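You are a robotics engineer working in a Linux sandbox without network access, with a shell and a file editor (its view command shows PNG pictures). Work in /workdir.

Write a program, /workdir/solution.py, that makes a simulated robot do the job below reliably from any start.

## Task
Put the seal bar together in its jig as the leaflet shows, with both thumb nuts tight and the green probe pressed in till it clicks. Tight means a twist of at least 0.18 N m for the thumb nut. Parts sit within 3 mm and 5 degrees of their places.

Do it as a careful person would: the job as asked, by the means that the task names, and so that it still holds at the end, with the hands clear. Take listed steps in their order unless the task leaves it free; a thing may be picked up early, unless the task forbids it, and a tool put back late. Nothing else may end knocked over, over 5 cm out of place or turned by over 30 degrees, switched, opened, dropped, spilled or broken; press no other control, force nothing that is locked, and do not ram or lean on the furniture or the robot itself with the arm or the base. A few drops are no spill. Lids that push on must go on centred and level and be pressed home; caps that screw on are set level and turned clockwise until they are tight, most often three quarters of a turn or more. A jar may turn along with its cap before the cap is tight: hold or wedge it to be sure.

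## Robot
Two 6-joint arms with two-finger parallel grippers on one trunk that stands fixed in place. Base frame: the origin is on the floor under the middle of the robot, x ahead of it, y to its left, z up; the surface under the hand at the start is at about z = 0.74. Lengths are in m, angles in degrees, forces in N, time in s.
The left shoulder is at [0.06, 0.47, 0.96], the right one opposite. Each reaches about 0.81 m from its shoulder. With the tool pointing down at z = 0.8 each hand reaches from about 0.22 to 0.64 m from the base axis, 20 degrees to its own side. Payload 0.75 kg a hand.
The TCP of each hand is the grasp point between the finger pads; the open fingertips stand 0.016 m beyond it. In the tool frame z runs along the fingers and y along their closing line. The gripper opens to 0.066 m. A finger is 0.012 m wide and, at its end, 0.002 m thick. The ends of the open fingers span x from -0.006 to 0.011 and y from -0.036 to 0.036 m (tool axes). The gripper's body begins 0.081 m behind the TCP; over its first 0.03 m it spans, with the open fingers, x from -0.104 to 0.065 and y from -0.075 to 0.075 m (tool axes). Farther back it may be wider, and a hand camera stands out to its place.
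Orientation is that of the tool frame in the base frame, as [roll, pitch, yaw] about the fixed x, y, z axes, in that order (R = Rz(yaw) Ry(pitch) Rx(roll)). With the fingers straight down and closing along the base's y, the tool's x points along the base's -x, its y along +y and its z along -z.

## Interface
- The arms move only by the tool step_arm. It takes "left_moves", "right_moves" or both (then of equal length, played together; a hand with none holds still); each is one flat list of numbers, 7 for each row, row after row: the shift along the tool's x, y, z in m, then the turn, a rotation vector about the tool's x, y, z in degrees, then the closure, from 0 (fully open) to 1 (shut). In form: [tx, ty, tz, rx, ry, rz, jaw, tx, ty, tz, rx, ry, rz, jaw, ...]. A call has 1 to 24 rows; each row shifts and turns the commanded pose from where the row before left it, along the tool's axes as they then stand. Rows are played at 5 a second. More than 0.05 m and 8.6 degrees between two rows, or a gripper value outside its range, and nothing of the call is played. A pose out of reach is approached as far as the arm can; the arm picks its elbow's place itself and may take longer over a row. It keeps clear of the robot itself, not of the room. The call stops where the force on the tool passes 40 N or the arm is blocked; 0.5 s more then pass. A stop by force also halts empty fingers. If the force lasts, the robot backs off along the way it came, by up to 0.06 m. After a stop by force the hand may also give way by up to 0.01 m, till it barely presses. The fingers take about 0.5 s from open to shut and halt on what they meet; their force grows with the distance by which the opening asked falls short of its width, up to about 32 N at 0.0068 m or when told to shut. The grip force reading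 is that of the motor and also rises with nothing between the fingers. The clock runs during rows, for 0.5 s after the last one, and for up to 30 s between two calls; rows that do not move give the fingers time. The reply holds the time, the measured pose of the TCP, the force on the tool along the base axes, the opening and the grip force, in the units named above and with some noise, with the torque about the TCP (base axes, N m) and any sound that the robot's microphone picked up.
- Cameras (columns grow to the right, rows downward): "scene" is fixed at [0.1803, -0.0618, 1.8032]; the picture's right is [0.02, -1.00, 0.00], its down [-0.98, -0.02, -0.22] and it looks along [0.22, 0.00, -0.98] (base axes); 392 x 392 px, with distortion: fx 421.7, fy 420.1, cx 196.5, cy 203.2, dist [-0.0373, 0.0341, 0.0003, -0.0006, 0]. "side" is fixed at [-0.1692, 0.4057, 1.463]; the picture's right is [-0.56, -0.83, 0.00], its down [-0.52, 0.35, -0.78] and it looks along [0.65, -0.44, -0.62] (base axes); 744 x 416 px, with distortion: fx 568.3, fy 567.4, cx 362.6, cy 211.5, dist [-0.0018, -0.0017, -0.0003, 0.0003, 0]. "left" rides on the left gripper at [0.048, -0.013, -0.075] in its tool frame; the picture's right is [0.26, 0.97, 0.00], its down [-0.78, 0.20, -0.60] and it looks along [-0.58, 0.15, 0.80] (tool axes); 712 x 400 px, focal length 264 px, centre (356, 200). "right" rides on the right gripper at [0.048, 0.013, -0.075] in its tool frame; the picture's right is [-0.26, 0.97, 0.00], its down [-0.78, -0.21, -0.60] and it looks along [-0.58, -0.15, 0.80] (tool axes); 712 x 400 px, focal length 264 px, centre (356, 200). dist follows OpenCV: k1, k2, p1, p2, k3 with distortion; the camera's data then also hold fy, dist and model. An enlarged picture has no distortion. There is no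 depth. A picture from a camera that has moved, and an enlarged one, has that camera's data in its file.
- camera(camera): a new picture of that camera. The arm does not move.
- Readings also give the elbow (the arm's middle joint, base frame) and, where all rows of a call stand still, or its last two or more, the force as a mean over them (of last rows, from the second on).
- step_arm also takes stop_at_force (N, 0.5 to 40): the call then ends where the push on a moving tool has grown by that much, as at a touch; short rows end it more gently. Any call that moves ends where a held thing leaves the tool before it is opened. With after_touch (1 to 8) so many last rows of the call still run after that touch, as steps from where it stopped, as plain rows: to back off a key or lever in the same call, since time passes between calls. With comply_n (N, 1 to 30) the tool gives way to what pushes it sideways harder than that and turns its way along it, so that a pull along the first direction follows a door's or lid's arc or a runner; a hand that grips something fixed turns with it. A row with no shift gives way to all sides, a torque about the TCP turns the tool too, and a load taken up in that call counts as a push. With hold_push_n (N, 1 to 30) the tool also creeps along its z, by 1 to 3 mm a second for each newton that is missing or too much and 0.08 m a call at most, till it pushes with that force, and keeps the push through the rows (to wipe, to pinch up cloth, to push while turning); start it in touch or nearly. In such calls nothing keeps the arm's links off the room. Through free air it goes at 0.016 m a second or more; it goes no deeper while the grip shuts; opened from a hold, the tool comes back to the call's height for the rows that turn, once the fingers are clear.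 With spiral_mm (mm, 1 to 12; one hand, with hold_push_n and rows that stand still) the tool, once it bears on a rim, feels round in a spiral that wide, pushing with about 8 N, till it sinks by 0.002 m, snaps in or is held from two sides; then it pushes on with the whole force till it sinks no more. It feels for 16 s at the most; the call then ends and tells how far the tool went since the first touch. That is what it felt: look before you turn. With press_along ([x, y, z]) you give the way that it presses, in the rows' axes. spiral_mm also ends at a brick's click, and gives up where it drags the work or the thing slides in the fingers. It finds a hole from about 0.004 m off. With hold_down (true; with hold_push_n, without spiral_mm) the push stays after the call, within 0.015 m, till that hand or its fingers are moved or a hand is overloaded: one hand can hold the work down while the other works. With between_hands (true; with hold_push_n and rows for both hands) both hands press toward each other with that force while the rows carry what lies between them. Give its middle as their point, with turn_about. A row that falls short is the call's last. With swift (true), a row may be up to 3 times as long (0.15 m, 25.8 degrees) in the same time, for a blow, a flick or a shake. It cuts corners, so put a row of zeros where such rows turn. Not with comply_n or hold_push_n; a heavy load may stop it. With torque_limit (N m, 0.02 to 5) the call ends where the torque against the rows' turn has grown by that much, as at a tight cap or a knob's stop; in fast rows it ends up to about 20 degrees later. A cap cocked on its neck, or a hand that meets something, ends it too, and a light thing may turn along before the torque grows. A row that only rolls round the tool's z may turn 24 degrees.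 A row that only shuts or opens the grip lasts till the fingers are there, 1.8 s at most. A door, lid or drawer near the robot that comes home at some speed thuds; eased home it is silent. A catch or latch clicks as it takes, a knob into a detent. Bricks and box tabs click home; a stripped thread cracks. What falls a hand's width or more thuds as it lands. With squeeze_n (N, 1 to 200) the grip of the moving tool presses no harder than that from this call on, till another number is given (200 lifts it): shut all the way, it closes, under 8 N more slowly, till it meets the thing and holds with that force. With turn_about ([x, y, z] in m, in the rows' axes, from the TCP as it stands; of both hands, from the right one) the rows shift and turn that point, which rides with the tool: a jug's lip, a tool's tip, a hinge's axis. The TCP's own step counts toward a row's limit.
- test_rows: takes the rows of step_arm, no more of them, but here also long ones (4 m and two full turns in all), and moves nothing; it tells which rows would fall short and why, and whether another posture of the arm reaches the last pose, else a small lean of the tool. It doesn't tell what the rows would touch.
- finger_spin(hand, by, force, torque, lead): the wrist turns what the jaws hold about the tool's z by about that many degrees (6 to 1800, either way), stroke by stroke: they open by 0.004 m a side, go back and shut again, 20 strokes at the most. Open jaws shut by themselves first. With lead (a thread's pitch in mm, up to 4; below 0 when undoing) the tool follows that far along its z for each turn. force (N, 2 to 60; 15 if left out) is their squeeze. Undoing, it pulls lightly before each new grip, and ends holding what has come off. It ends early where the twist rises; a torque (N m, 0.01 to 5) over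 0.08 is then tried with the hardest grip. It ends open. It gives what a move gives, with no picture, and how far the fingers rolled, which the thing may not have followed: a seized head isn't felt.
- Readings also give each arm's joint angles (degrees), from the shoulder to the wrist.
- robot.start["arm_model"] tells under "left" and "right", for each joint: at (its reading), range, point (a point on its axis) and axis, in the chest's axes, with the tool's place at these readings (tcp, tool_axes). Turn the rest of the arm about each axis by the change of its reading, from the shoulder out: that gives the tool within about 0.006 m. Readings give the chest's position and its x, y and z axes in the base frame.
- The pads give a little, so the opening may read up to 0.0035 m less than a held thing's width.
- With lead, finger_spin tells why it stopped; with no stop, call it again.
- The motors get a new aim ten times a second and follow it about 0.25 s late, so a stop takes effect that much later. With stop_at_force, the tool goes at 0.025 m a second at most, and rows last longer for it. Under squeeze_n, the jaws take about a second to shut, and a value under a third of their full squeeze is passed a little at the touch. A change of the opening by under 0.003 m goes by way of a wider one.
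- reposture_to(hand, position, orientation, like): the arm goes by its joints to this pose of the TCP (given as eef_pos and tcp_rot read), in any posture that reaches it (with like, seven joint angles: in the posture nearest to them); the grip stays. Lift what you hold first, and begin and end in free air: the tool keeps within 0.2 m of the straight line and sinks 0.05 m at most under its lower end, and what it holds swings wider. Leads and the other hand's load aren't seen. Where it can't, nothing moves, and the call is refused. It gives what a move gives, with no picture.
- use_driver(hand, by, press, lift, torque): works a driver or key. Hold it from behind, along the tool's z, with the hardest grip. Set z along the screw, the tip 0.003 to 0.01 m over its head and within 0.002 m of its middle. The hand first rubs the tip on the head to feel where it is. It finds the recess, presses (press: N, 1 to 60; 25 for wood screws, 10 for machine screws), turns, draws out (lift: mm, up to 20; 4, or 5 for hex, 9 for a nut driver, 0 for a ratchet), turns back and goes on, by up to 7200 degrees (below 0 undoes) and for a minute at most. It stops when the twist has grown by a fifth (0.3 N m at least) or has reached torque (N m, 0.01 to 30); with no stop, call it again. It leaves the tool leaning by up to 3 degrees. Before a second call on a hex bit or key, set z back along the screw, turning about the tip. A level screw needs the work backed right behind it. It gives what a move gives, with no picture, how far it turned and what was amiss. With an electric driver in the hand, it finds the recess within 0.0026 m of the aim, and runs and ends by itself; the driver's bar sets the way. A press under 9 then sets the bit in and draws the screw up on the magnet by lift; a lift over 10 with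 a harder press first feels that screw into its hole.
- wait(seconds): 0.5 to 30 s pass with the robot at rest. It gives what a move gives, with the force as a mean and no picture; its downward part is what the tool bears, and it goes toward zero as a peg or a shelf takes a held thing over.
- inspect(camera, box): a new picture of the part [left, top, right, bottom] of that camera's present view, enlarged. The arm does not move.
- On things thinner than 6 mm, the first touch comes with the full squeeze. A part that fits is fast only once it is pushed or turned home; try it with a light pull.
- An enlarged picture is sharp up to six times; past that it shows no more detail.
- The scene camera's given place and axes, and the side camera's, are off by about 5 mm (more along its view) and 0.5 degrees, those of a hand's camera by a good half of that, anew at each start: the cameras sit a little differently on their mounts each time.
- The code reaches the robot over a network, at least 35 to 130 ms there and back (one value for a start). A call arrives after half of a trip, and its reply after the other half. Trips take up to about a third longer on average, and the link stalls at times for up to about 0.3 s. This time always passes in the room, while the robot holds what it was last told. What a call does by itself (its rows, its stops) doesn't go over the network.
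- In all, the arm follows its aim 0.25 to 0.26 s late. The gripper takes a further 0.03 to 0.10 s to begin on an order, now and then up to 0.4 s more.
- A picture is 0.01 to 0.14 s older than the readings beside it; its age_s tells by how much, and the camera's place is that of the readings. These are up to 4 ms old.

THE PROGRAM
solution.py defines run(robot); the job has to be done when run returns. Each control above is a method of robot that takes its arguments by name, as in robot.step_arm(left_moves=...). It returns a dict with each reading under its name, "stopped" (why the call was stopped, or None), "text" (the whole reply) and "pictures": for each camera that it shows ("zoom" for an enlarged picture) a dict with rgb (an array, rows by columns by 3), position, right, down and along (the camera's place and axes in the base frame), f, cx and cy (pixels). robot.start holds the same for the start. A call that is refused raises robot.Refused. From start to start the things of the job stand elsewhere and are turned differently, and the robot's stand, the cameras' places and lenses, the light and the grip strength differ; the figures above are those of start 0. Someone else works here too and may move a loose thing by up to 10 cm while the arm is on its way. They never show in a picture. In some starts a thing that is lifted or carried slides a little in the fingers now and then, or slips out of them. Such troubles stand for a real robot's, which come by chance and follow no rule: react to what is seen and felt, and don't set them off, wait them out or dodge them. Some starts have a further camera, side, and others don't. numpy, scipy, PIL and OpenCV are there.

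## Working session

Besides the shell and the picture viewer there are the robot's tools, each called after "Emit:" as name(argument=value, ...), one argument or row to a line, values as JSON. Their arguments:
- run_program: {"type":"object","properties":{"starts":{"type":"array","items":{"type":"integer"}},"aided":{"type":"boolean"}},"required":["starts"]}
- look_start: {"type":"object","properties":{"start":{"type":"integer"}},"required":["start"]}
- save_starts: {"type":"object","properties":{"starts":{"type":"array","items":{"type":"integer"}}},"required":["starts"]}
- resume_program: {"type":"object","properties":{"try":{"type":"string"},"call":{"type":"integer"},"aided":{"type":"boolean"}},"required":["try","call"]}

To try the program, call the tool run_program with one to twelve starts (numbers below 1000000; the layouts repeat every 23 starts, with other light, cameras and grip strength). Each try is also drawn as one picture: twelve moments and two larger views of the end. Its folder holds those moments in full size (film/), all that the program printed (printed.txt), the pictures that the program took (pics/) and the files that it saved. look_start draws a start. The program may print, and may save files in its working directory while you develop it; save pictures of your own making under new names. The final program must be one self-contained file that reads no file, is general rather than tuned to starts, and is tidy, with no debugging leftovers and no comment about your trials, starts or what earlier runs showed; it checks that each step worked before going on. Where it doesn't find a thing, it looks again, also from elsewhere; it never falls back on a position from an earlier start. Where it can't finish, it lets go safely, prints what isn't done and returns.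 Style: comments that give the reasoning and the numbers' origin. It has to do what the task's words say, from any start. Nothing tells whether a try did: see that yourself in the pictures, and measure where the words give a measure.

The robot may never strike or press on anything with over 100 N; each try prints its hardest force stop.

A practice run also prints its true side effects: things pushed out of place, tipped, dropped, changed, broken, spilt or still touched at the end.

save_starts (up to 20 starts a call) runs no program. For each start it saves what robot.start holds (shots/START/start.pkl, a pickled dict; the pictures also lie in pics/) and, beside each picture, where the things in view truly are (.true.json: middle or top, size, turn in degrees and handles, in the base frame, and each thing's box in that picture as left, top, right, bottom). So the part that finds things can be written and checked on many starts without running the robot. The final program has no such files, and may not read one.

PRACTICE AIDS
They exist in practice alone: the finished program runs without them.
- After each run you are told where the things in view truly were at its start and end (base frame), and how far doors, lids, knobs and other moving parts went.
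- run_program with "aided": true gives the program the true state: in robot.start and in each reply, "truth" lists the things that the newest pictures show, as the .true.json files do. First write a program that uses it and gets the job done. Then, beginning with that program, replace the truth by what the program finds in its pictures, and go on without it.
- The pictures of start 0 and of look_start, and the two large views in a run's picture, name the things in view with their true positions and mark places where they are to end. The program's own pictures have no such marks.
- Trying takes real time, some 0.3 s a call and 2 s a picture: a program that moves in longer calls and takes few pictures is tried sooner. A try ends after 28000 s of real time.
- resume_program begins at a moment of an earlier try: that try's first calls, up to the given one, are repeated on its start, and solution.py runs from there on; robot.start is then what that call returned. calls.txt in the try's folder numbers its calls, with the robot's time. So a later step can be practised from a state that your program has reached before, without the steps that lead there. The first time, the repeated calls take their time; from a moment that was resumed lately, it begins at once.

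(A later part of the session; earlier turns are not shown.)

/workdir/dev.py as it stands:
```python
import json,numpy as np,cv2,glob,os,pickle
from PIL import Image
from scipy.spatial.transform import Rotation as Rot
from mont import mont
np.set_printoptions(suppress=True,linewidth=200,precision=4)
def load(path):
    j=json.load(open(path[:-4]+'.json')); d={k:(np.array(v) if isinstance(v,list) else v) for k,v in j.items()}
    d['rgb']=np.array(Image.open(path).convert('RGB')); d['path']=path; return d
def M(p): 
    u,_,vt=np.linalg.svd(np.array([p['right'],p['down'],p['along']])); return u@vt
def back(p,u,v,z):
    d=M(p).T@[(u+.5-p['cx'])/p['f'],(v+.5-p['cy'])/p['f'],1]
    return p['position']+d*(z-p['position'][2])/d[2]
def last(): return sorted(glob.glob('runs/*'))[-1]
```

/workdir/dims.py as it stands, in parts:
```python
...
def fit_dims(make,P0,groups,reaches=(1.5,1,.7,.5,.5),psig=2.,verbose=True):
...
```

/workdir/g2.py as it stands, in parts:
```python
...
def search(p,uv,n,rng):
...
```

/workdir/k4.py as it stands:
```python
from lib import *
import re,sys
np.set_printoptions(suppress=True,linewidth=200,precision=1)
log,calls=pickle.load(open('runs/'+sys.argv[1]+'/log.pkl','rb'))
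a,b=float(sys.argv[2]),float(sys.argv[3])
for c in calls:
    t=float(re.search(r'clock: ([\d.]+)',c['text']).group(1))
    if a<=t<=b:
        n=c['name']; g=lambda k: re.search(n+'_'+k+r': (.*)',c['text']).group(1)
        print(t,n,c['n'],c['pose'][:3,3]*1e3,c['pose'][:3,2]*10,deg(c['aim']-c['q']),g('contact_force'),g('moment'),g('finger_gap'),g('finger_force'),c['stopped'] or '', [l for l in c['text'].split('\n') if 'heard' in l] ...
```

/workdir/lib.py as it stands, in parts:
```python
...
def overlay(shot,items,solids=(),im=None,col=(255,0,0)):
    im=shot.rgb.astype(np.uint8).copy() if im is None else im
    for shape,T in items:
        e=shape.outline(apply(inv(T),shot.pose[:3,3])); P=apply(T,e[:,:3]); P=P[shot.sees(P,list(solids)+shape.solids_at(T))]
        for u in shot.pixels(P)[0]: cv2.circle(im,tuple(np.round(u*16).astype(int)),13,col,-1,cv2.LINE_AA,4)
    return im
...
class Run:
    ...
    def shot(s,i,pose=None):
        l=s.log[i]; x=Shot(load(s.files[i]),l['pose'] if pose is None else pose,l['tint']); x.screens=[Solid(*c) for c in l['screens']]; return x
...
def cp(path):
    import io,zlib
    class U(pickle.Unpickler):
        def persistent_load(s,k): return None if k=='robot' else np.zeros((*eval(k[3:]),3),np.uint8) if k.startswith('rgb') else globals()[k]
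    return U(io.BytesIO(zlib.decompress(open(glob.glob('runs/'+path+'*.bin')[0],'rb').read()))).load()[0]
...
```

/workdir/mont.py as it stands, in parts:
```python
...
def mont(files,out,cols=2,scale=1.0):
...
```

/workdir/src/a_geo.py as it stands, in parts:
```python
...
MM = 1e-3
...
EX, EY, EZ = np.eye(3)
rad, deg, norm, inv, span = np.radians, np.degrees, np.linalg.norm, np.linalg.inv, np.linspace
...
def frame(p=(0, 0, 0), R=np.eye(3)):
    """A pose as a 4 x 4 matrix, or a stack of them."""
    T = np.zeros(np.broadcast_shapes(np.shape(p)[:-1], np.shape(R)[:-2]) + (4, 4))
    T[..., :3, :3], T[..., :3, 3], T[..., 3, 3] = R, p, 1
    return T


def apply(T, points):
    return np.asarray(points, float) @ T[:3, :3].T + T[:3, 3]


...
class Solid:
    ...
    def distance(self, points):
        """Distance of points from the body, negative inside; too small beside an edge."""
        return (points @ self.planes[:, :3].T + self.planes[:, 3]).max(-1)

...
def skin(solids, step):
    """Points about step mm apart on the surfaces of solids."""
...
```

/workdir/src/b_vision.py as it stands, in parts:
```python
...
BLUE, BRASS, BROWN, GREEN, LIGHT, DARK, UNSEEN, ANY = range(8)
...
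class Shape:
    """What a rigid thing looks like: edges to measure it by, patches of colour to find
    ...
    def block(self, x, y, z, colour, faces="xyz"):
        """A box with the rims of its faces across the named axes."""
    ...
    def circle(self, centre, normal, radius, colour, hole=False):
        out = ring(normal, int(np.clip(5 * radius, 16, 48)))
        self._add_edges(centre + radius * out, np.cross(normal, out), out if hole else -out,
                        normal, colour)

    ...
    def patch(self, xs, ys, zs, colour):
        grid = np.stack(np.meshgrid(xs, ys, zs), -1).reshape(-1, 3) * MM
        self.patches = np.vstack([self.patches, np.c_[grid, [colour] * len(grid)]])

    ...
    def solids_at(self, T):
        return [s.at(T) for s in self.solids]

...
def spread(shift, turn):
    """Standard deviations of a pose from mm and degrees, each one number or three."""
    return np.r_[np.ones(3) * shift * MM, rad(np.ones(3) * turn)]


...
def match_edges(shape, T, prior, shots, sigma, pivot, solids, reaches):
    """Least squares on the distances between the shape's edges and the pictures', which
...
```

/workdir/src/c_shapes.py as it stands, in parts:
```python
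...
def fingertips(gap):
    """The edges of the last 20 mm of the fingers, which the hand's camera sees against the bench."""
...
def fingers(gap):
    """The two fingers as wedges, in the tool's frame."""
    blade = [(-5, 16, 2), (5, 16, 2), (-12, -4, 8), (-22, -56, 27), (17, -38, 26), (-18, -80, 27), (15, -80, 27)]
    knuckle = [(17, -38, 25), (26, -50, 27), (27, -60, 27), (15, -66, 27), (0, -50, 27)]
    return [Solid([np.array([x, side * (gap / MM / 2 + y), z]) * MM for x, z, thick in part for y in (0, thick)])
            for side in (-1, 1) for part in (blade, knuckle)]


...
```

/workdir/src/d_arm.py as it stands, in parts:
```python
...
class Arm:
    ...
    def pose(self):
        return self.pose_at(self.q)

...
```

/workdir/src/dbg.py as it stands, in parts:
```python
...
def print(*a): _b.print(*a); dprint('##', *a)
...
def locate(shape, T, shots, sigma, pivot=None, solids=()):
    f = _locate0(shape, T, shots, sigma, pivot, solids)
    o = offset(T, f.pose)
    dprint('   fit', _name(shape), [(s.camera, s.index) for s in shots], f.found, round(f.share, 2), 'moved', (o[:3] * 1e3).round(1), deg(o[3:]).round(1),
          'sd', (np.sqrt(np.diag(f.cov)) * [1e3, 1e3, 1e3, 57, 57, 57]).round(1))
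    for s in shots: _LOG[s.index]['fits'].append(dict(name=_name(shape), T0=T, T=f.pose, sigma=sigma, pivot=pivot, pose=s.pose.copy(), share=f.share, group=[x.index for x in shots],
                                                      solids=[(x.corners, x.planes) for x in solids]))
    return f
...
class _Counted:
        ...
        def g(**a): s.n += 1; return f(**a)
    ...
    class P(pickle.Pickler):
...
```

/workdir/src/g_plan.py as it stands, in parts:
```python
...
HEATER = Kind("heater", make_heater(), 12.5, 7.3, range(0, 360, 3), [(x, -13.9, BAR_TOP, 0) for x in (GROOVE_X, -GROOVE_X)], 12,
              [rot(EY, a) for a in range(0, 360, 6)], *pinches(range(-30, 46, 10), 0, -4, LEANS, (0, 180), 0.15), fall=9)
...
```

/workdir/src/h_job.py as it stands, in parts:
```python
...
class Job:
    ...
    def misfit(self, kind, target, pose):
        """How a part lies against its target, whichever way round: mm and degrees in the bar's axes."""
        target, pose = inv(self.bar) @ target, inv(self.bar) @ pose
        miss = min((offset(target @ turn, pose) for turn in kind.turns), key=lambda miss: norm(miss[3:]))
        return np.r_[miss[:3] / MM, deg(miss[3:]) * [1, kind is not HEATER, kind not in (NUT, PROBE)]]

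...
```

View /workdir/v/a.png

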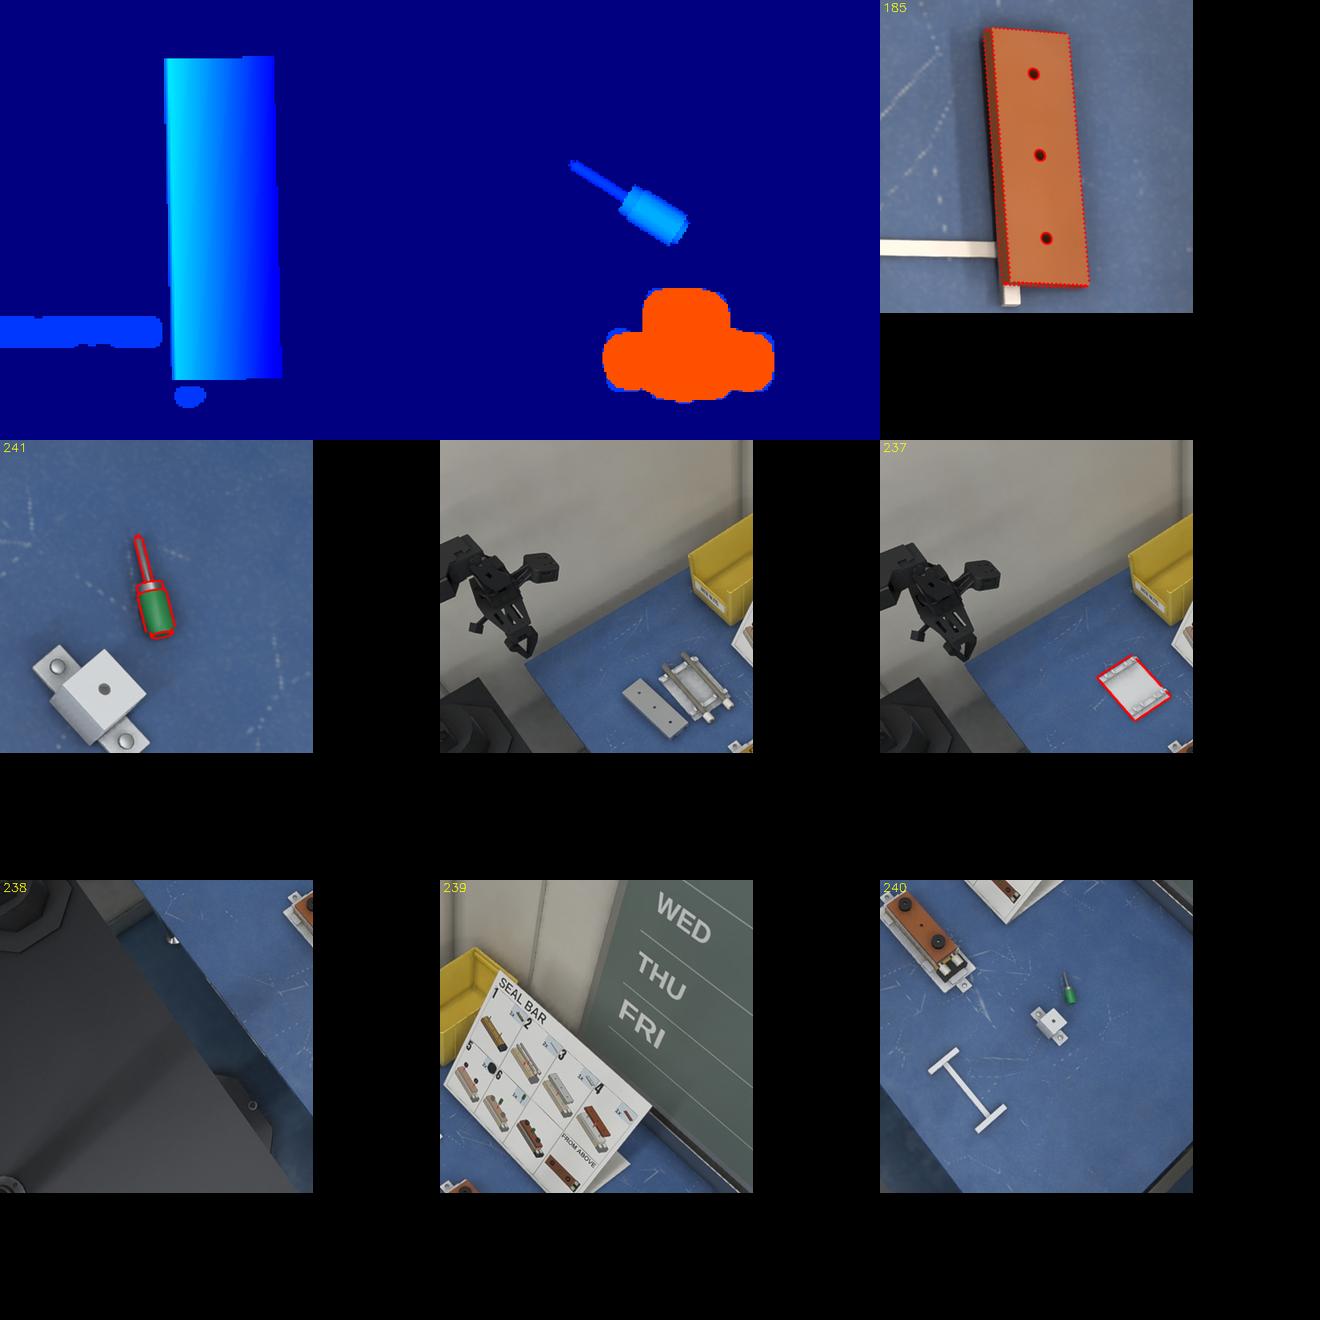

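```bash
cd /workdir; cat k2.py; cat k3.py | head -30; ls v | tr '\n' ' '; cat dims.py; python3 -c "
import json,glob
for f in glob.glob('shots/10/pics/*scene.true.json'):
    for t in json.load(open(f))['things']: print({k:v for k,v in t.items() if k!='box'})
"
```

```text
from lib import *
import sys,time
class FakeArm(Arm):
    def __init__(s,name): s.name=name; s.side=1 if name=='right' else -1; s.errors=np.zeros(15)
arms=[FakeArm('left'),FakeArm('right')]
K={x.name:x for x in(HEATER,CLAMP,PLATE,NUT,PROBE)}
def layout(k):
    log,_=pickle.load(open(f'runs/{"011" if k<10 else "012"}_start{k}/log.pkl','rb')); bar=log[4]['fits'][0]['T']
    loose,rack=pickle.load(open(f'v/lay{k}.pkl','rb'))
    base=Relief(np.full(GRID.shape[:2],TABLE,np.float32)).plus([DECK,box((bar[0,3]*1e3+135,900),(bar[1,3]*1e3-210,bar[1,3]*1e3+210),(700,1010))])
    return bar,[(K[n],T) for n,T in loose],rack,base
sol=lambda L:[s for kind,T in L for s in kind.shape.solids_at(T)]
if __name__=='__main__':
  for k in map(int,sys.argv[1:]):
    bar,loose,rack,base=layout(k); print('==',k,bar[:2,3].round(3))
    full=BAR
    for kind in (HEATER,CLAMP,PLATE,NUT):
        for s in kind.seats: full=full.plus(kind.shape,s)
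    for item in loose:
        kind,T=item; out=f'{kind.name} rel {((T-bar)[:3,3]*1e3).round()} yaw {heading(T[:3,1]):.0f} tilt {deg(np.arccos(T[2,2])):.0f}'
        for stack in (BAR,full):
            g=base.plus(stack.solids_at(bar)+RACK.solids_at(rack)+sol([l for l in loose if l is not item]))
            for a in arms:
                m=[rate(a,kind,kind.grips,T,g,min(WIDEST,kind.width+sp*MM),kind.shallower)[0] for sp in (12,6)]
                out+=f' | {a.name[0]} '+'/'.join(str(np.isfinite(x).sum()) for x in m)
        print('  ',out)
from k2 import *
bar,loose,rack,base=layout(19)
stack=BAR
for kind in (HEATER,CLAMP,PLATE,NUT,PROBE):
    for s in kind.seats:
        g=base.plus(stack.solids_at(bar)+RACK.solids_at(rack))
        for a in arms:
            m,t=rate_place(a,kind,kind.grips,bar@s,g); k=np.argmax(m-kind.costs)
            print(kind.name,a.name,np.isfinite(m).sum(),round(m[k],1),deg(a.joints_for(t[k])).round(),((t[k]-bar@s)[:3,3]*1e3).round(),round(deg(np.arccos(-t[k][2,2]))))
        stack=stack.plus(kind.shape,s)
        if kind is NUT:
            a,tools=plan_stroke(arms,bar@s,g); print('    stroke',a.name,len(tools)*4)
a.png a0.png a11.png a16.png arm.pkl b.png d_clamp.png d_heater.png d_nut.png d_plate.png d_probe.png lay0.pkl lay1.pkl lay10.pkl lay11.pkl lay12.pkl lay13.pkl lay14.pkl lay15.pkl lay16.pkl lay17.pkl lay18.pkl lay19.pkl lay2.pkl lay3.pkl lay4.pkl lay5.pkl lay6.pkl lay7.pkl lay8.pkl lay9.pkl leaf.png plan.txt poses.pkl scenes0.png scenes1.png side.png # offline: fit shape dimensions to pictures.  groups = [(key, shots, T, sigma, extra)], make(params, extra_of_shot) -> Shape
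from lib import *
from scipy.spatial import cKDTree
from scipy.optimize import least_squares
def proj(shape,T,shot,vis=True,solids=()):
    e=shape.outline(apply(inv(T),shot.pose[:3,3]))
    if vis: e=e[shot.sees(apply(T,e[:,:3]),shape.solids_at(T)+list(solids))]
    uv,z=shot.pixels(apply(T,e[:,:3]))
    t,i=(shot.pixels(apply(T,e[:,:3]+1e-4*e[:,k:k+3]))[0]-uv for k in(3,6))
    n=unit(t[:,::-1]*[1,-1]+1e-12); n*=np.where((n*i).sum(1)<0,-1,1)[:,None]
    return uv,n,z,e
def fit_dims(make,P0,groups,reaches=(1.5,1,.7,.5,.5),psig=2.,verbose=True):
    "groups: list of dict(shots=[(shot,extra)],T=,sigma=)"
    names=list(P0); p0=np.array([P0[k] for k in names],float); p=p0.copy(); X=[np.zeros(6) for g in groups]
    ps=np.array([psig.get(k,2) if isinstance(psig,dict) else psig for k in names])
    def shp(p,extra,cache):
        k=(tuple(p),extra)
        if k not in cache: cache[k]=make(dict(zip(names,p)),extra)
        return cache[k]
    for reach in reaches:
        cache={}; N=len(p)+6*len(groups); rows=[]; res=[]; exp=0
        for gi,g in enumerate(groups):
            pose=lambda x:twist(x,g['T'][:3,3])@g['T']
            for shot,extra in g['shots']:
                uv,n,z,e=proj(shp(p,extra,cache),pose(X[gi]),shot,solids=g.get('solids',()))
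                if len(uv)<3: continue
                sc=shot.f/np.median(z)*MM; miss,ok=shot.edge_offsets(uv,n,e[:,9].astype(int),int(np.clip(round(reach*sc),2,30)))
                exp+=len(uv); uv,n,miss=uv[ok],n[ok],miss[ok]
                if len(uv)==0: continue
                def d(pp,x):
                    u2,n2,_,_=proj(shp(pp,extra,cache),pose(x),shot,False)
                    k=cKDTree(np.c_[u2,n2*30]).query(np.c_[uv,n*30])[1]
                    return ((u2[k]-uv)*n2[k]).sum(1)
                J=np.zeros((len(uv),N))
                for j in range(len(p)): J[:,j]=d(p+.01*np.eye(len(p))[j],X[gi])/.01
                for j in range(6): J[:,len(p)+6*gi+j]=d(p,X[gi]+1e-5*np.eye(6)[j])/1e-5
                noise=np.hypot(.3,.1*sc); rows.append(J/noise); res.append(miss/noise)
        J=np.vstack(rows); r=np.concatenate(res); sig=np.r_[ps,np.concatenate([g['sigma'] for g in groups])]; cur=np.r_[p-p0,np.concatenate(X)]
        step=np.zeros(N)
        for wd in(8,4,2,1.5,1.5):
            w=.25/(1+((r-J@step)/(wd*max(1,reach)))**2)**2; H=J.T@(J*w[:,None])+np.diag(sig**-2.)
            step=np.linalg.solve(H,J.T@(w*r)-cur/sig**2)
        p=p+step[:len(p)]; X=[x+step[len(p)+6*i:len(p)+6*i+6] for i,x in enumerate(X)]
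        sd=np.sqrt(np.diag(np.linalg.inv(H)))
        if verbose: print(reach,'inl',(abs(r-J@step)<2).sum(),'/',exp,' '.join(f'{k}={v:.2f}({s:.2f})' for k,v,s in zip(names,p,sd)))
    return dict(zip(names,p)),[twist(x,g['T'][:3,3])@g['T'] for x,g in zip(X,groups)]
{'name': 'cartridge heater', 'centre': [0.519, 0.34, 0.76], 'size': [0.182, 0.017, 0.017], 'yaw': -90.0, 'tilt': 11, 'foot_top_z': [0.75, 0.77]}
{'name': 'cartridge heater', 'centre': [0.573, 0.34, 0.76], 'size': [0.182, 0.017, 0.017], 'yaw': -90.0, 'tilt': 11, 'foot_top_z': [0.75, 0.77]}
{'name': 'heater clamp', 'centre': [0.443, 0.356, 0.748], 'size': [0.16, 0.054, 0.016], 'yaw': -84.0, 'tilt': 0, 'foot_top_z': [0.74, 0.756]}
{'name': 'insulating plate', 'centre': [0.417, -0.087, 0.75], 'size': [0.16, 0.054, 0.01], 'yaw': -75.0, 'tilt': 4, 'foot_top_z': [0.74, 0.761]}
{'name': 'thumb nut', 'centre': [0.369, 0.22, 0.749], 'size': [0.028, 0.028, 0.019], 'yaw': 88.0, 'tilt': 0, 'foot_top_z': [0.74, 0.759]}
{'name': 'thumb nut', 'centre': [0.604, -0.104, 0.749], 'size': [0.028, 0.028, 0.019], 'yaw': -118.0, 'tilt': 0, 'foot_top_z': [0.74, 0.759]}
{'name': 'temperature probe', 'centre': [0.682, -0.208, 0.749], 'size': [0.018, 0.018, 0.066], 'yaw': -32.0, 'tilt': 90, 'foot_top_z': [0.74, 0.758]}
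{'name': 'small rusk box', 'centre': [0.392, -0.956, 0.817], 'size': [0.04, 0.048, 0.075], 'yaw': -93.0, 'tilt': 0, 'foot_top_z': [0.78, 0.855]}
{'name': 'small rusk box', 'centre': [0.474, -0.956, 0.817], 'size': [0.04, 0.048, 0.075], 'yaw': -89.0, 'tilt': 0, 'foot_top_z': [0.78, 0.855]}
{'name': 'small rusk box', 'centre': [0.556, -0.958, 0.817], 'size': [0.04, 0.048, 0.075], 'yaw': -87.0, 'tilt': 0, 'foot_top_z': [0.78, 0.855]}
{'name': 'seal bar', 'centre': [0.525, 0.05, 0.778], 'size': [0.198, 0.058, 0.059], 'yaw': -90.0, 'tilt': 0, 'foot_top_z': [0.748, 0.807]}
{'name': 'small rusk box', 'centre': [0.39, -1.042, 0.817], 'size': [0.04, 0.048, 0.075], 'yaw': -88.0, 'tilt': 0, 'foot_top_z': [0.78, 0.855]}
{'name': 'small rusk box', 'centre': [0.638, -0.956, 0.817], 'size': [0.04, 0.048, 0.075], 'yaw': -93.0, 'tilt': 0, 'foot_top_z': [0.78, 0.855]}
{'name': 'small rusk box', 'centre': [0.475, -1.039, 0.817], 'size': [0.04, 0.048, 0.075], 'yaw': -90.0, 'tilt': 0, 'foot_top_z': [0.78, 0.855]}
```

```bash
cd /workdir; cat > k7.py <<'E'
from dims import *
def make(P,extra=None):
    s=Shape()
    s.block((-P['a'],P['a']),(-P['b'],P['b']),(0.5,P['h']),ANY)
    s.block((-P['c'],P['c']),(-P['d'],P['d']),(0,P['t']),ANY,'z')
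    s.circle((0,0,P['h']),EZ,P['r'],ANY,hole=True)
    s.patch((-10,0,10),(-10,0,10),P['h'],LIGHT); s.patch((-8,8),(-38,-24,24,38),P['t'],LIGHT)
    return s
P0=dict(a=17,b=17,h=35,c=12,d=42,t=4,r=3.5)
groups=[];ims=[]
for st in (0,3,6,10,11,19):
    r=Run(f'022_start{st}'); job=cp(f'022_start{st}/cp_step2_'); T=job.bar@frame((.078,-.314,0))
    S=make(P0); good=[]
    for i,l in enumerate(r.log):
        if i<5 or i>120 and st!=11: continue
        j=json.load(open(r.files[i][:-4]+'.json')); c=apply(inv(l['pose']),T[:3,3]); 
        if c[2]>.05 and abs(j['f']*c[0]/c[2]+j['cx']-j['cx']*0-(200 if l['camera']=='scene' else 356))<(150 if l['camera']=='scene' else 300) and abs(j['f']*c[1]/c[2]+j['cy']-200)<150: good.append((j['f']/c[2],i))
    good=sorted(good)[::-1]; print(st,[(round(a),i,r.log[i]['camera']) for a,i in good[:5]])
    for a,i in good[:2]:
        sh=r.shot(i); 
        ims.append(overlay(sh,[(S,T)]))
mont(ims,'v/a.png',3,.6)
E
python3 k7.py
```

```text
0 [(1014, 17, 'left'), (710, 119, 'scene'), (710, 88, 'scene'), (710, 59, 'scene'), (710, 48, 'scene')]
3 [(988, 17, 'left'), (689, 116, 'scene'), (689, 88, 'scene'), (689, 59, 'scene'), (689, 48, 'scene')]
6 [(763, 118, 'scene'), (763, 81, 'scene'), (763, 47, 'scene'), (763, 36, 'scene'), (763, 8, 'scene')]
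10 [(2011, 110, 'scene'), (2011, 82, 'scene'), (2011, 54, 'scene'), (2011, 43, 'scene'), (2011, 15, 'scene')]
11 [(2815, 240, 'left'), (2813, 228, 'left'), (2810, 232, 'left'), (2804, 236, 'left'), (1131, 19, 'left')]
19 [(1097, 19, 'left'), (1089, 17, 'left'), (774, 99, 'scene'), (774, 71, 'scene'), (774, 45, 'scene')]
```

View /workdir/v/a.png

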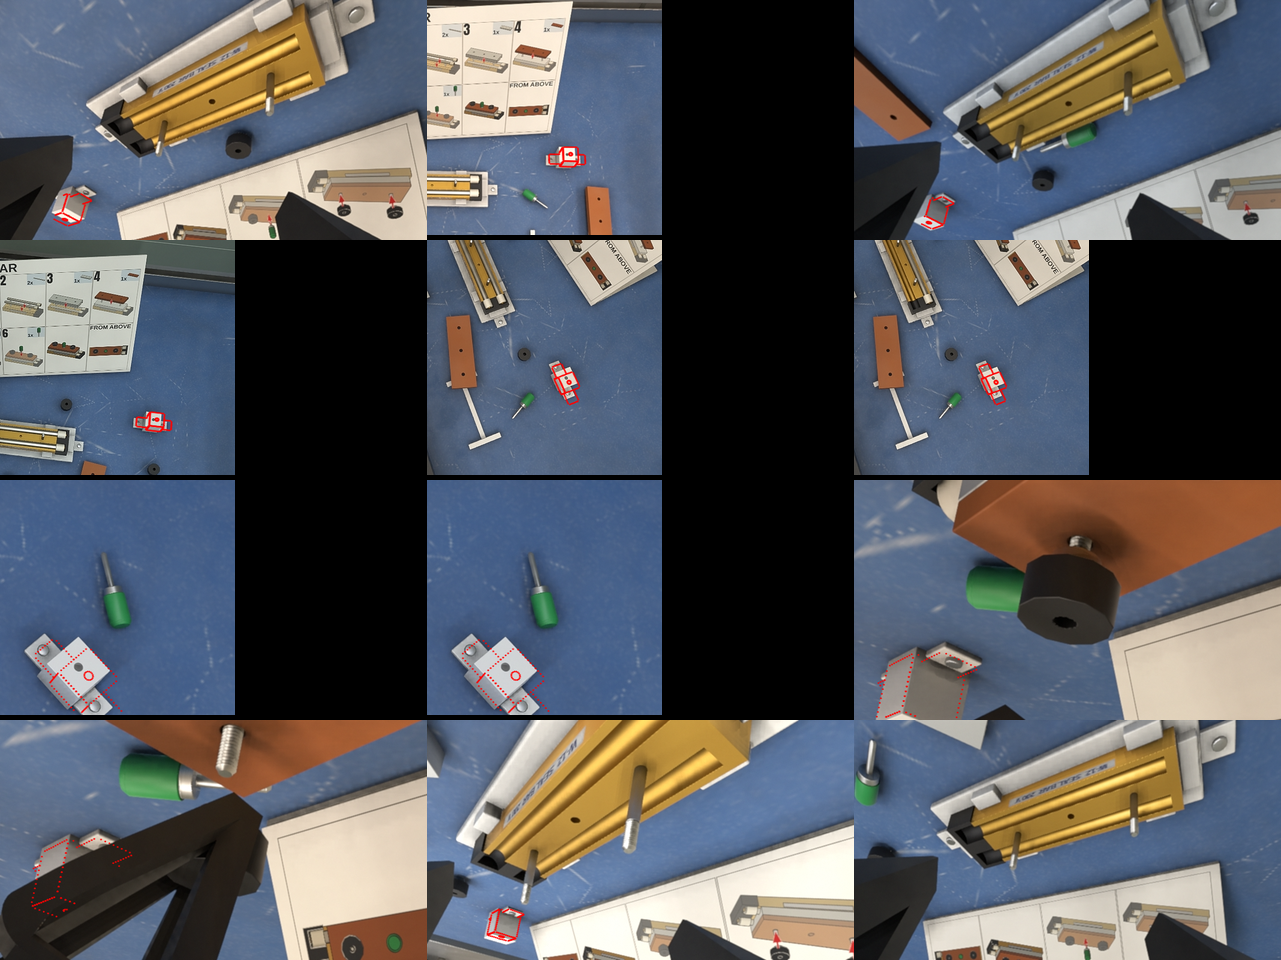

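```bash
cd /workdir; cat > k7.py <<'E'
from dims import *
def make(P,extra=None):
    s=Shape()
    s.block((-P['a'],P['a']),(-P['b'],P['b']),(0.5,P['h']),ANY)
    s.block((-P['c'],P['c']),(-P['d'],P['d']),(0,P['t']),ANY,'z')
    s.circle((0,0,P['h']),EZ,P['r'],ANY,hole=True)
    s.patch((-10,0,10),(-10,0,10),P['h'],LIGHT); s.patch((-8,8),(-38,-24,24,38),P['t'],LIGHT)
    return s
P0=dict(a=17,b=17,h=40,c=12,d=40,t=4,r=3.5)
groups=[];ims=[]
for st,idx in ((0,(17,119)),(3,(17,116)),(6,(118,)),(10,(110,)),(11,(240,19,243,245)),(19,(19,17,99))):
    r=Run(f'022_start{st}'); job=cp(f'022_start{st}/cp_step2_'); T=job.bar@frame((.077,-.307,0))
    shots=[]
    for i in idx:
        f=[f for f in r.log[i]['fits'] if f['name']=='BAR']
        shots.append(r.shot(i, job.bar@inv(f[0]['T'])@f[0]['pose'] if f else None))
    f=locate(make(P0),T,shots,spread((4,4,.3),(.1,.1,1))); print(st,f.share,((f.pose-job.bar)[:3,3]*1e3).round())
    groups.append(dict(shots=[(s,None) for s in shots],T=f.pose,sigma=spread((2,2,.3),(.1,.1,1))))
P,Ts=fit_dims(make,P0,groups,(4,3,2,1.5,1),4.)
mont([overlay(s,[(make(P),T)]) for g,T in zip(groups,Ts) for s,_ in g['shots']][2:11],'v/a.png',3,.7)
E
python3 k7.py
```

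```text
0 0.6837349397590361 [  74. -303.   -0.]
3 0.6521739130434783 [  76. -303.   -0.]
6 0.5228758169934641 [  78. -303.    0.]
10 0.425531914893617 [  74. -304.    0.]
11 0.48518518518518516 [  75. -302.    1.]
19 0.5537459283387622 [  73. -305.   -1.]
4 inl 1438 / 1772 a=17.85(0.03) b=18.02(0.04) h=39.95(0.08) c=12.14(0.05) d=39.98(0.08) t=3.46(0.09) r=3.26(0.06)
3 inl 1434 / 1780 a=17.88(0.03) b=18.05(0.04) h=39.94(0.08) c=12.15(0.05) d=39.97(0.07) t=3.43(0.10) r=3.28(0.06)
2 inl 1447 / 1780 a=17.90(0.03) b=18.03(0.04) h=40.00(0.09) c=12.18(0.05) d=39.97(0.08) t=3.49(0.10) r=3.28(0.07)
1.5 inl 1442 / 1780 a=17.91(0.03) b=18.02(0.04) h=40.05(0.09) c=12.19(0.05) d=39.97(0.08) t=3.51(0.11) r=3.27(0.07)
1 inl 1430 / 1780 a=17.92(0.03) b=18.03(0.04) h=40.06(0.10) c=12.21(0.06) d=39.99(0.09) t=3.50(0.12) r=3.23(0.08)
```

View /workdir/v/a.png

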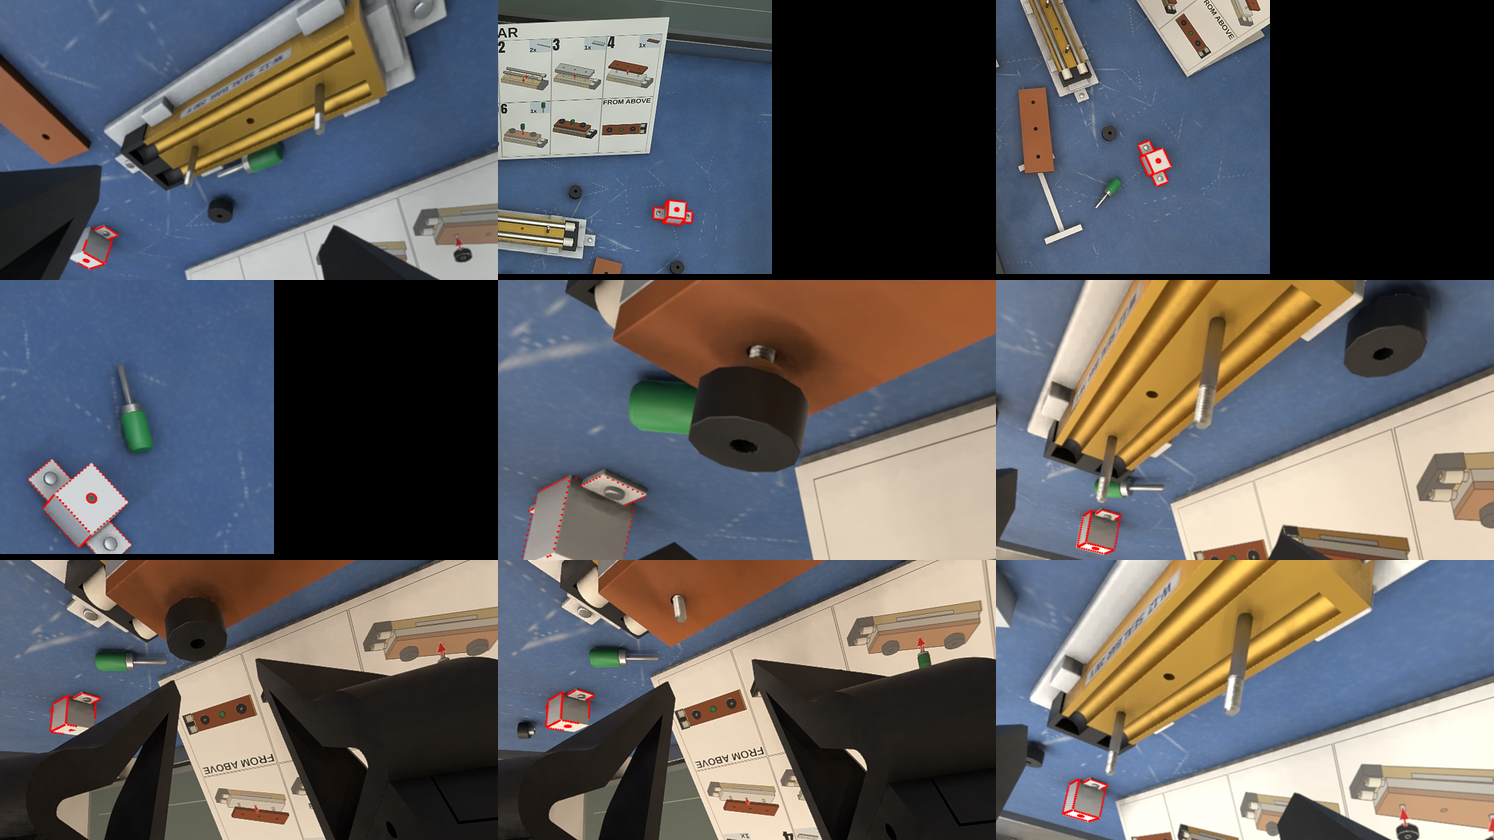

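```bash
cd /workdir; cat > k8.py <<'E'
from lib import *
ims=[]
for st in (0,3,6,10,11,19):
    r=Run(f'022_start{st}')
    for i,l in enumerate(r.log[:40]):
        if l['camera']=='right' and not l['fits']:
            sh=r.shot(i); P,q,gap,m,e=l['arms']['right']; sh.pose=m; sh.screens=[]; tips=fingertips(gap)
            fit = max((match_edges(tips, frame((x * MM, y * MM, 0)), frame(), [sh], spread(3, 0.1), np.zeros(3), [],(3, 2, 1.5, 1, 0.7, 0.5, 0.3)) for x in (-4, 0, 4) for y in (-4, 0, 4)),key=lambda fit: fit.found)
            print(st,i,fit.share,fit.pose[:3,3]*1e3); ims.append(overlay(sh,[(tips,fit.pose)])); break
mont(ims,'v/a.png',3,.6)
E
python3 k8.py
```

```text
0 24 0.9397590361445783 [ 1.3493  3.6756 -3.4717]
3 24 0.9743589743589743 [ 3.6045 -2.4164 -4.3231]
6 24 0.6951219512195121 [-3.9328  2.798  -3.1337]
10 24 0.6455696202531646 [-3.7514  2.7539 -0.8899]
11 24 1.0 [ 1.4261  0.9231 -1.5027]
19 24 0.6329113924050633 [ 1.181   0.9382 -4.727 ]
```

View /workdir/v/a.png

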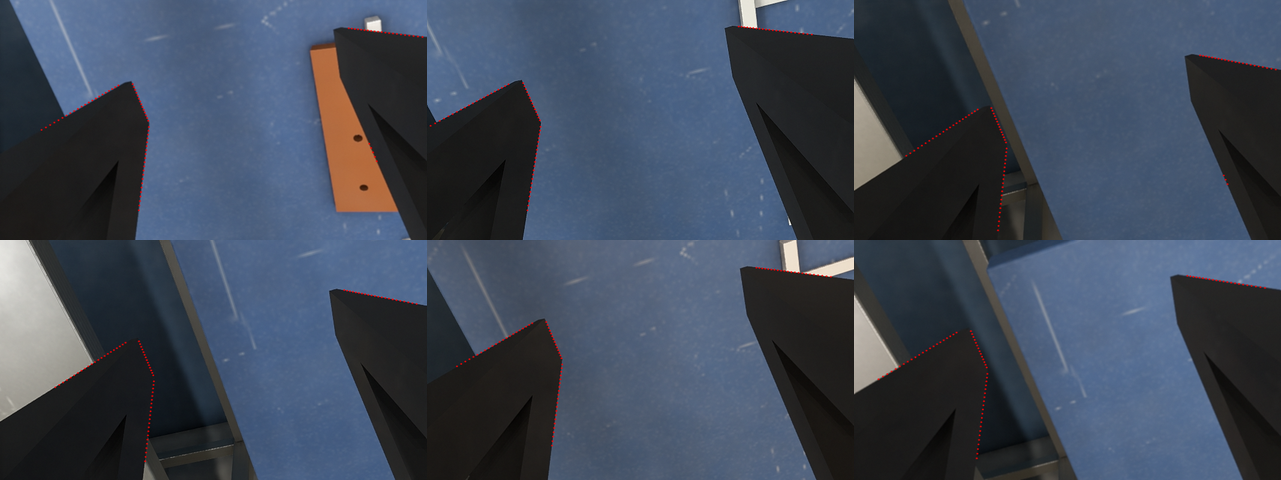

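```bash
cd /workdir; python3 k4.py 022_start19 375 392; cat > k9.py <<'E'
from lib import *
import re
r=Run('022_start19'); job=cp('022_start19/cp_heater_over_267')
S=job.stack.solids_at(job.bar)
for c in r.calls:
    t=float(re.search(r'clock: ([\d.]+)',c['text']).group(1))
    if 378<t<386 and c['name']=='left':
        P=apply(c['pose'],skin(fingers(.0113),1.5)); L=apply(c['pose']@job.load.held,HEATER.skin)
        d=np.array([s.distance(P).min() for s in S])*1e3; k=d.argsort()[:3]; e=np.array([s.distance(L).min() for s in S])*1e3
        print(t,job.misfit(HEATER,job.bar@HEATER.seats[1],c['pose']@job.load.held).round(1),[(int(i),round(d[i],1)) for i in k],e.argmin(),e.min().round(1))
for i,s in enumerate(job.stack.solids): print(i,(s.corners.min(0)*1e3).round(),(s.corners.max(0)*1e3).round())
E
python3 k9.py; awk '/CHECKPOINT heater_over 267/,/CHECKPOINT heater_over 427/' runs/022_start19/dbg.txt | grep "fit" | head -4; awk '/CHECKPOINT heater_over 188/,/CHECKPOINT trouble 218/' runs/022_start19/dbg.txt
```

```text
375.1 left 1 [565.7  56.6 797.5] [-0.  -6.3 -7.8] [-0.1 -1.1  0.8 -0.8 -0.9  0.6] [-4.0, 1.5, -1.6] [-0.01, 0.07, 0.02] 0.0113 30.9  []
377.7 left 2 [564.7  57.6 793.1] [-0.2 -6.3 -7.7] [ 0.3 -0.1  0.1 -1.1 -0.6  0.8] [-13.6, 6.6, 1.0] [0.04, -0.06, 0.08] 0.0113 31.6  []
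378.7 left 2 [567.   56.6 793.5] [-0.2 -6.4 -7.7] [ 0.2 -0.5  0.8 -0.8 -1.1  0.8] [-12.5, 6.2, 2.0] [0.08, -0.08, 0.03] 0.0113 30.9  []
379.7 left 2 [568.3  56.8 793.8] [-0.  -6.4 -7.7] [-0.4 -2.1  1.1 -1.  -0.8  0.7] [13.2, -5.5, -5.7] [0.07, 0.01, -0.12] 0.0113 31.0  []
380.6 left 2 [566.6  56.  795.8] [-0.1 -6.4 -7.7] [-0.1 -1.8  0.7 -0.8 -0.3  0.1] [12.9, -7.5, -5.2] [0.04, -0.07, 0.03] 0.0113 31.0  []
381.6 left 2 [566.3  56.2 795.7] [-0.1 -6.4 -7.7] [-0.  -0.   0.2 -0.6 -0.2  0.3] [-4.2, 2.2, 1.1] [-0.03, -0.05, 0.09] 0.0113 30.8  []
382.6 left 2 [565.4  56.7 793.6] [-0.2 -6.4 -7.7] [ 0.3  0.  -0.  -0.6 -0.3  0.8] [-10.6, 5.4, 2.6] [-0.02, 0.11, 0.04] 0.0113 30.9  []
383.6 left 2 [566.6  56.1 793.1] [-0.1 -6.4 -7.7] [-0.  -0.2  0.2 -0.6 -0.9  0.5] [-12.2, 5.8, 2.5] [0.1, 0.1, -0.04] 0.0113 31.2  []
384.6 left 2 [567.9  56.1 794.6] [-0.1 -6.4 -7.7] [-0.  -2.   0.9 -0.5 -0.6  0. ] [12.2, -6.5, -5.5] [0.03, 0.03, -0.01] 0.0113 30.9  []
385.6 left 2 [567.3  56.8 794.7] [-0.1 -6.4 -7.7] [-0.  -1.9  0.9 -0.7 -0.2  0.3] [13.8, -7.3, -5.6] [-0.04, -0.02, 0.05] 0.0113 31.6  []
386.6 left 2 [565.7  56.8 794.1] [-0.1 -6.4 -7.7] [-0.  -0.1  0.8 -0.9 -0.4  0.8] [-1.1, 0.1, 1.7] [0.08, 0.05, 0.02] 0.0113 31.3  []
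387.7 left 3 [567.3  56.  790.4] [-0.1 -6.4 -7.7] [-0.  -0.4  0.6 -0.9 -1.   0.9] [-12.6, 7.0, 1.5] [0.02, 0.11, 0.0] 0.0113 30.9  []
388.9 left 3 [568.3  55.9 789.2] [-0.  -6.4 -7.7] [-0.  -0.2  1.1 -0.9 -0.6  0.6] [1.5, -1.0, 1.1] [0.07, 0.01, -0.11] 0.0113 30.8  []
390.1 left 3 [567.5  55.7 788.5] [-0.1 -6.4 -7.7] [-0.  -0.   1.1 -0.6 -0.2  0. ] [-1.2, -0.1, 2.4] [0.29, -0.11, -0.13] 0.0113 31.0  []
391.2 left 3 [567.   55.7 788.6] [-0.1 -6.4 -7.7] [-0.   0.1  0.8 -0.4 -0.3 -0.1] [-7.1, 3.9, 4.3] [0.22, -0.1, -0.09] 0.0113 30.1  []
378.7 [ 0.3  0.1 13.7 -0.1  0.  -0.1] [(7, np.float64(9.4)), (0, np.float64(9.9)), (6, np.float64(15.8))] 0 5.5
379.7 [ 1.8  0.4 14.   0.2 -0.   0. ] [(7, np.float64(9.6)), (0, np.float64(10.3)), (6, np.float64(16.0))] 2 5.3
380.6 [ 0.  -0.5 16.  -0.2 -0.   0.1] [(7, np.float64(10.9)), (0, np.float64(12.3)), (6, np.float64(17.3))] 2 7.0
381.6 [-0.4 -0.3 15.9 -0.1  0.   0.3] [(7, np.float64(10.8)), (0, np.float64(12.2)), (6, np.float64(17.2))] 2 7.3
382.6 [-1.2  0.2 13.7  0.   0.   0. ] [(7, np.float64(9.6)), (0, np.float64(10.0)), (6, np.float64(16.0))] 1 5.5
383.6 [-0.1 -0.4 13.2 -0.  -0.  -0.2] [(7, np.float64(9.5)), (0, np.float64(9.6)), (6, np.float64(15.9))] 0 5.1
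384.6 [ 1.3 -0.4 14.8 -0.2 -0.   0.1] [(7, np.float64(10.2)), (0, np.float64(11.1)), (6, np.float64(16.5))] 2 5.7
385.6 [ 0.7  0.3 14.9  0.1 -0.   0.1] [(7, np.float64(10.3)), (0, np.float64(11.2)), (6, np.float64(16.7))] 2 6.3
0 [-27. -85.   8.] [27. 85. 28.]
1 [ -29. -113.    8.] [ 29. -85.  28.]
2 [ -3. -55.  28.] [  3. -49.  54.]
3 [ -2. -54.  54.] [  2. -50.  66.]
4 [-38. -73.   8.] [-28. -51.  18.]
5 [-38.  51.   8.] [-28.  73.  18.]
6 [-3. 49. 28.] [ 3. 55. 54.]
7 [-2. 50. 54.] [ 2. 54. 66.]
8 [ 28. -73.   8.] [ 38. -51.  18.]
9 [28. 51.  8.] [38. 73. 18.]
10 [ -42. -128.    0.] [ 42. 100.   7.]
11 [ -20. -124.    8.] [20. 96. 18.]
12 [ -12. -152.    0.] [ 12. 124.   5.]
13 [ 10. -85.  22.] [22. 76. 34.]
14 [   8. -104.   20.] [ 24. -85.  36.]
   fit BAR [('left', 116)] 152 0.88 moved [-0.  -0.   0.1] [ 0.1 -0.3  0. ] sd [0.1 0.8 0.3 0.3 0.1 0.1]
   fit BAR [('right', 117)] 469 0.73 moved [ 0.5  0.9 -0.6] [ 0.1 -0.1  0.1] sd [0.2 0.2 0.3 0.1 0.1 0. ]
   fit HEATER [('left', 116), ('right', 117), ('scene', 118)] 157 0.54 moved [ 1.2 -0.1 -0.7] [ 0.6 -0.  -1.2] sd [0.1 0.1 0.1 0.1 1.5 0.1]
   fit BAR [('left', 119)] 159 0.88 moved [0.2 0.4 0.1] [ 0.1 -0.3  0.1] sd [0.1 0.7 0.3 0.3 0.1 0.1]
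CHECKPOINT heater_over 188 clock 279.1
      sink [ 0.   0.6  4.9  0.  -0.1  0.1] 1.5
      sink [0.2 0.  2.7 0.  0.1 0.1] 1.5
      sink [ 1.1 -0.3  0.9 -0.1 -0.1  0.2] 2.6
      sink [ 1.   0.1  0.9  0.  -0.2 -0.1] -5.8
      sink [ 1.   0.4  0.9 -0.4  0.1  0.2] -0.7
      sink [ 1.   0.3  0.9 -0.3 -0.1  0.1] -1.5
   fit BAR [('left', 89)] 133 0.94 moved [0.1 0.2 0. ] [-0.1  0.2  0. ] sd [0.1 0.3 0.2 0.3 0.1 0.1]
   fit BAR [('right', 90)] 423 0.67 moved [ 0.6 -0.1 -0.1] [ 0.1 -0.1  0. ] sd [0.2 0.2 0.3 0.1 0.1 0. ]
   fit HEATER [('left', 89), ('right', 90), ('scene', 91)] 176 0.62 moved [-0.6 -0.2 -0. ] [0.  0.  0.2] sd [0.1 0.1 0.2 0.1 1.5 0.1]
   before release [ 0.4  0.4  6.8 -0.  -0.   0.2]
   fit BAR [('left', 92)] 244 0.82 moved [-0.   0.7 -0.4] [ 0.  -0.7  0. ] sd [0.2 0.4 0.2 0.2 0.1 0. ]
   fit BAR [('right', 93)] 586 0.73 moved [ 0.2  0.2 -0.6] [ 0.1 -0.1  0.1] sd [0.2 0.2 0.2 0.1 0.1 0. ]
   fit HEATER [('left', 92), ('right', 93), ('scene', 94)] 246 0.69 moved [2.7 0.2 6.1] [ 0.1 -0.  -2.6] sd [0.  0.1 0.1 0.1 2.  0. ]
SEATED heater [ 2.7  0.2  6.1  0.1 -0.  -2.6] 0.69
   fit BAR [('left', 95)] 247 0.88 moved [ 0.   0.7 -0.4] [ 0.1 -0.7 -0. ] sd [0.2 0.4 0.2 0.2 0.1 0. ]
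   fit BAR [('right', 96)] 586 0.75 moved [ 0.2  0.3 -0.5] [ 0.1 -0.2  0.1] sd [0.2 0.2 0.2 0.1 0.1 0. ]
   fit HEATER [('left', 95), ('right', 96), ('scene', 97)] 244 0.68 moved [ 2.3 -0.1 -0.8] [ 0.1 -0.  -2.8] sd [0.  0.1 0.1 0.2 3.  0. ]
## While fitting a heater: it is not on its seat
CHECKPOINT trouble 218 clock 305.0
```

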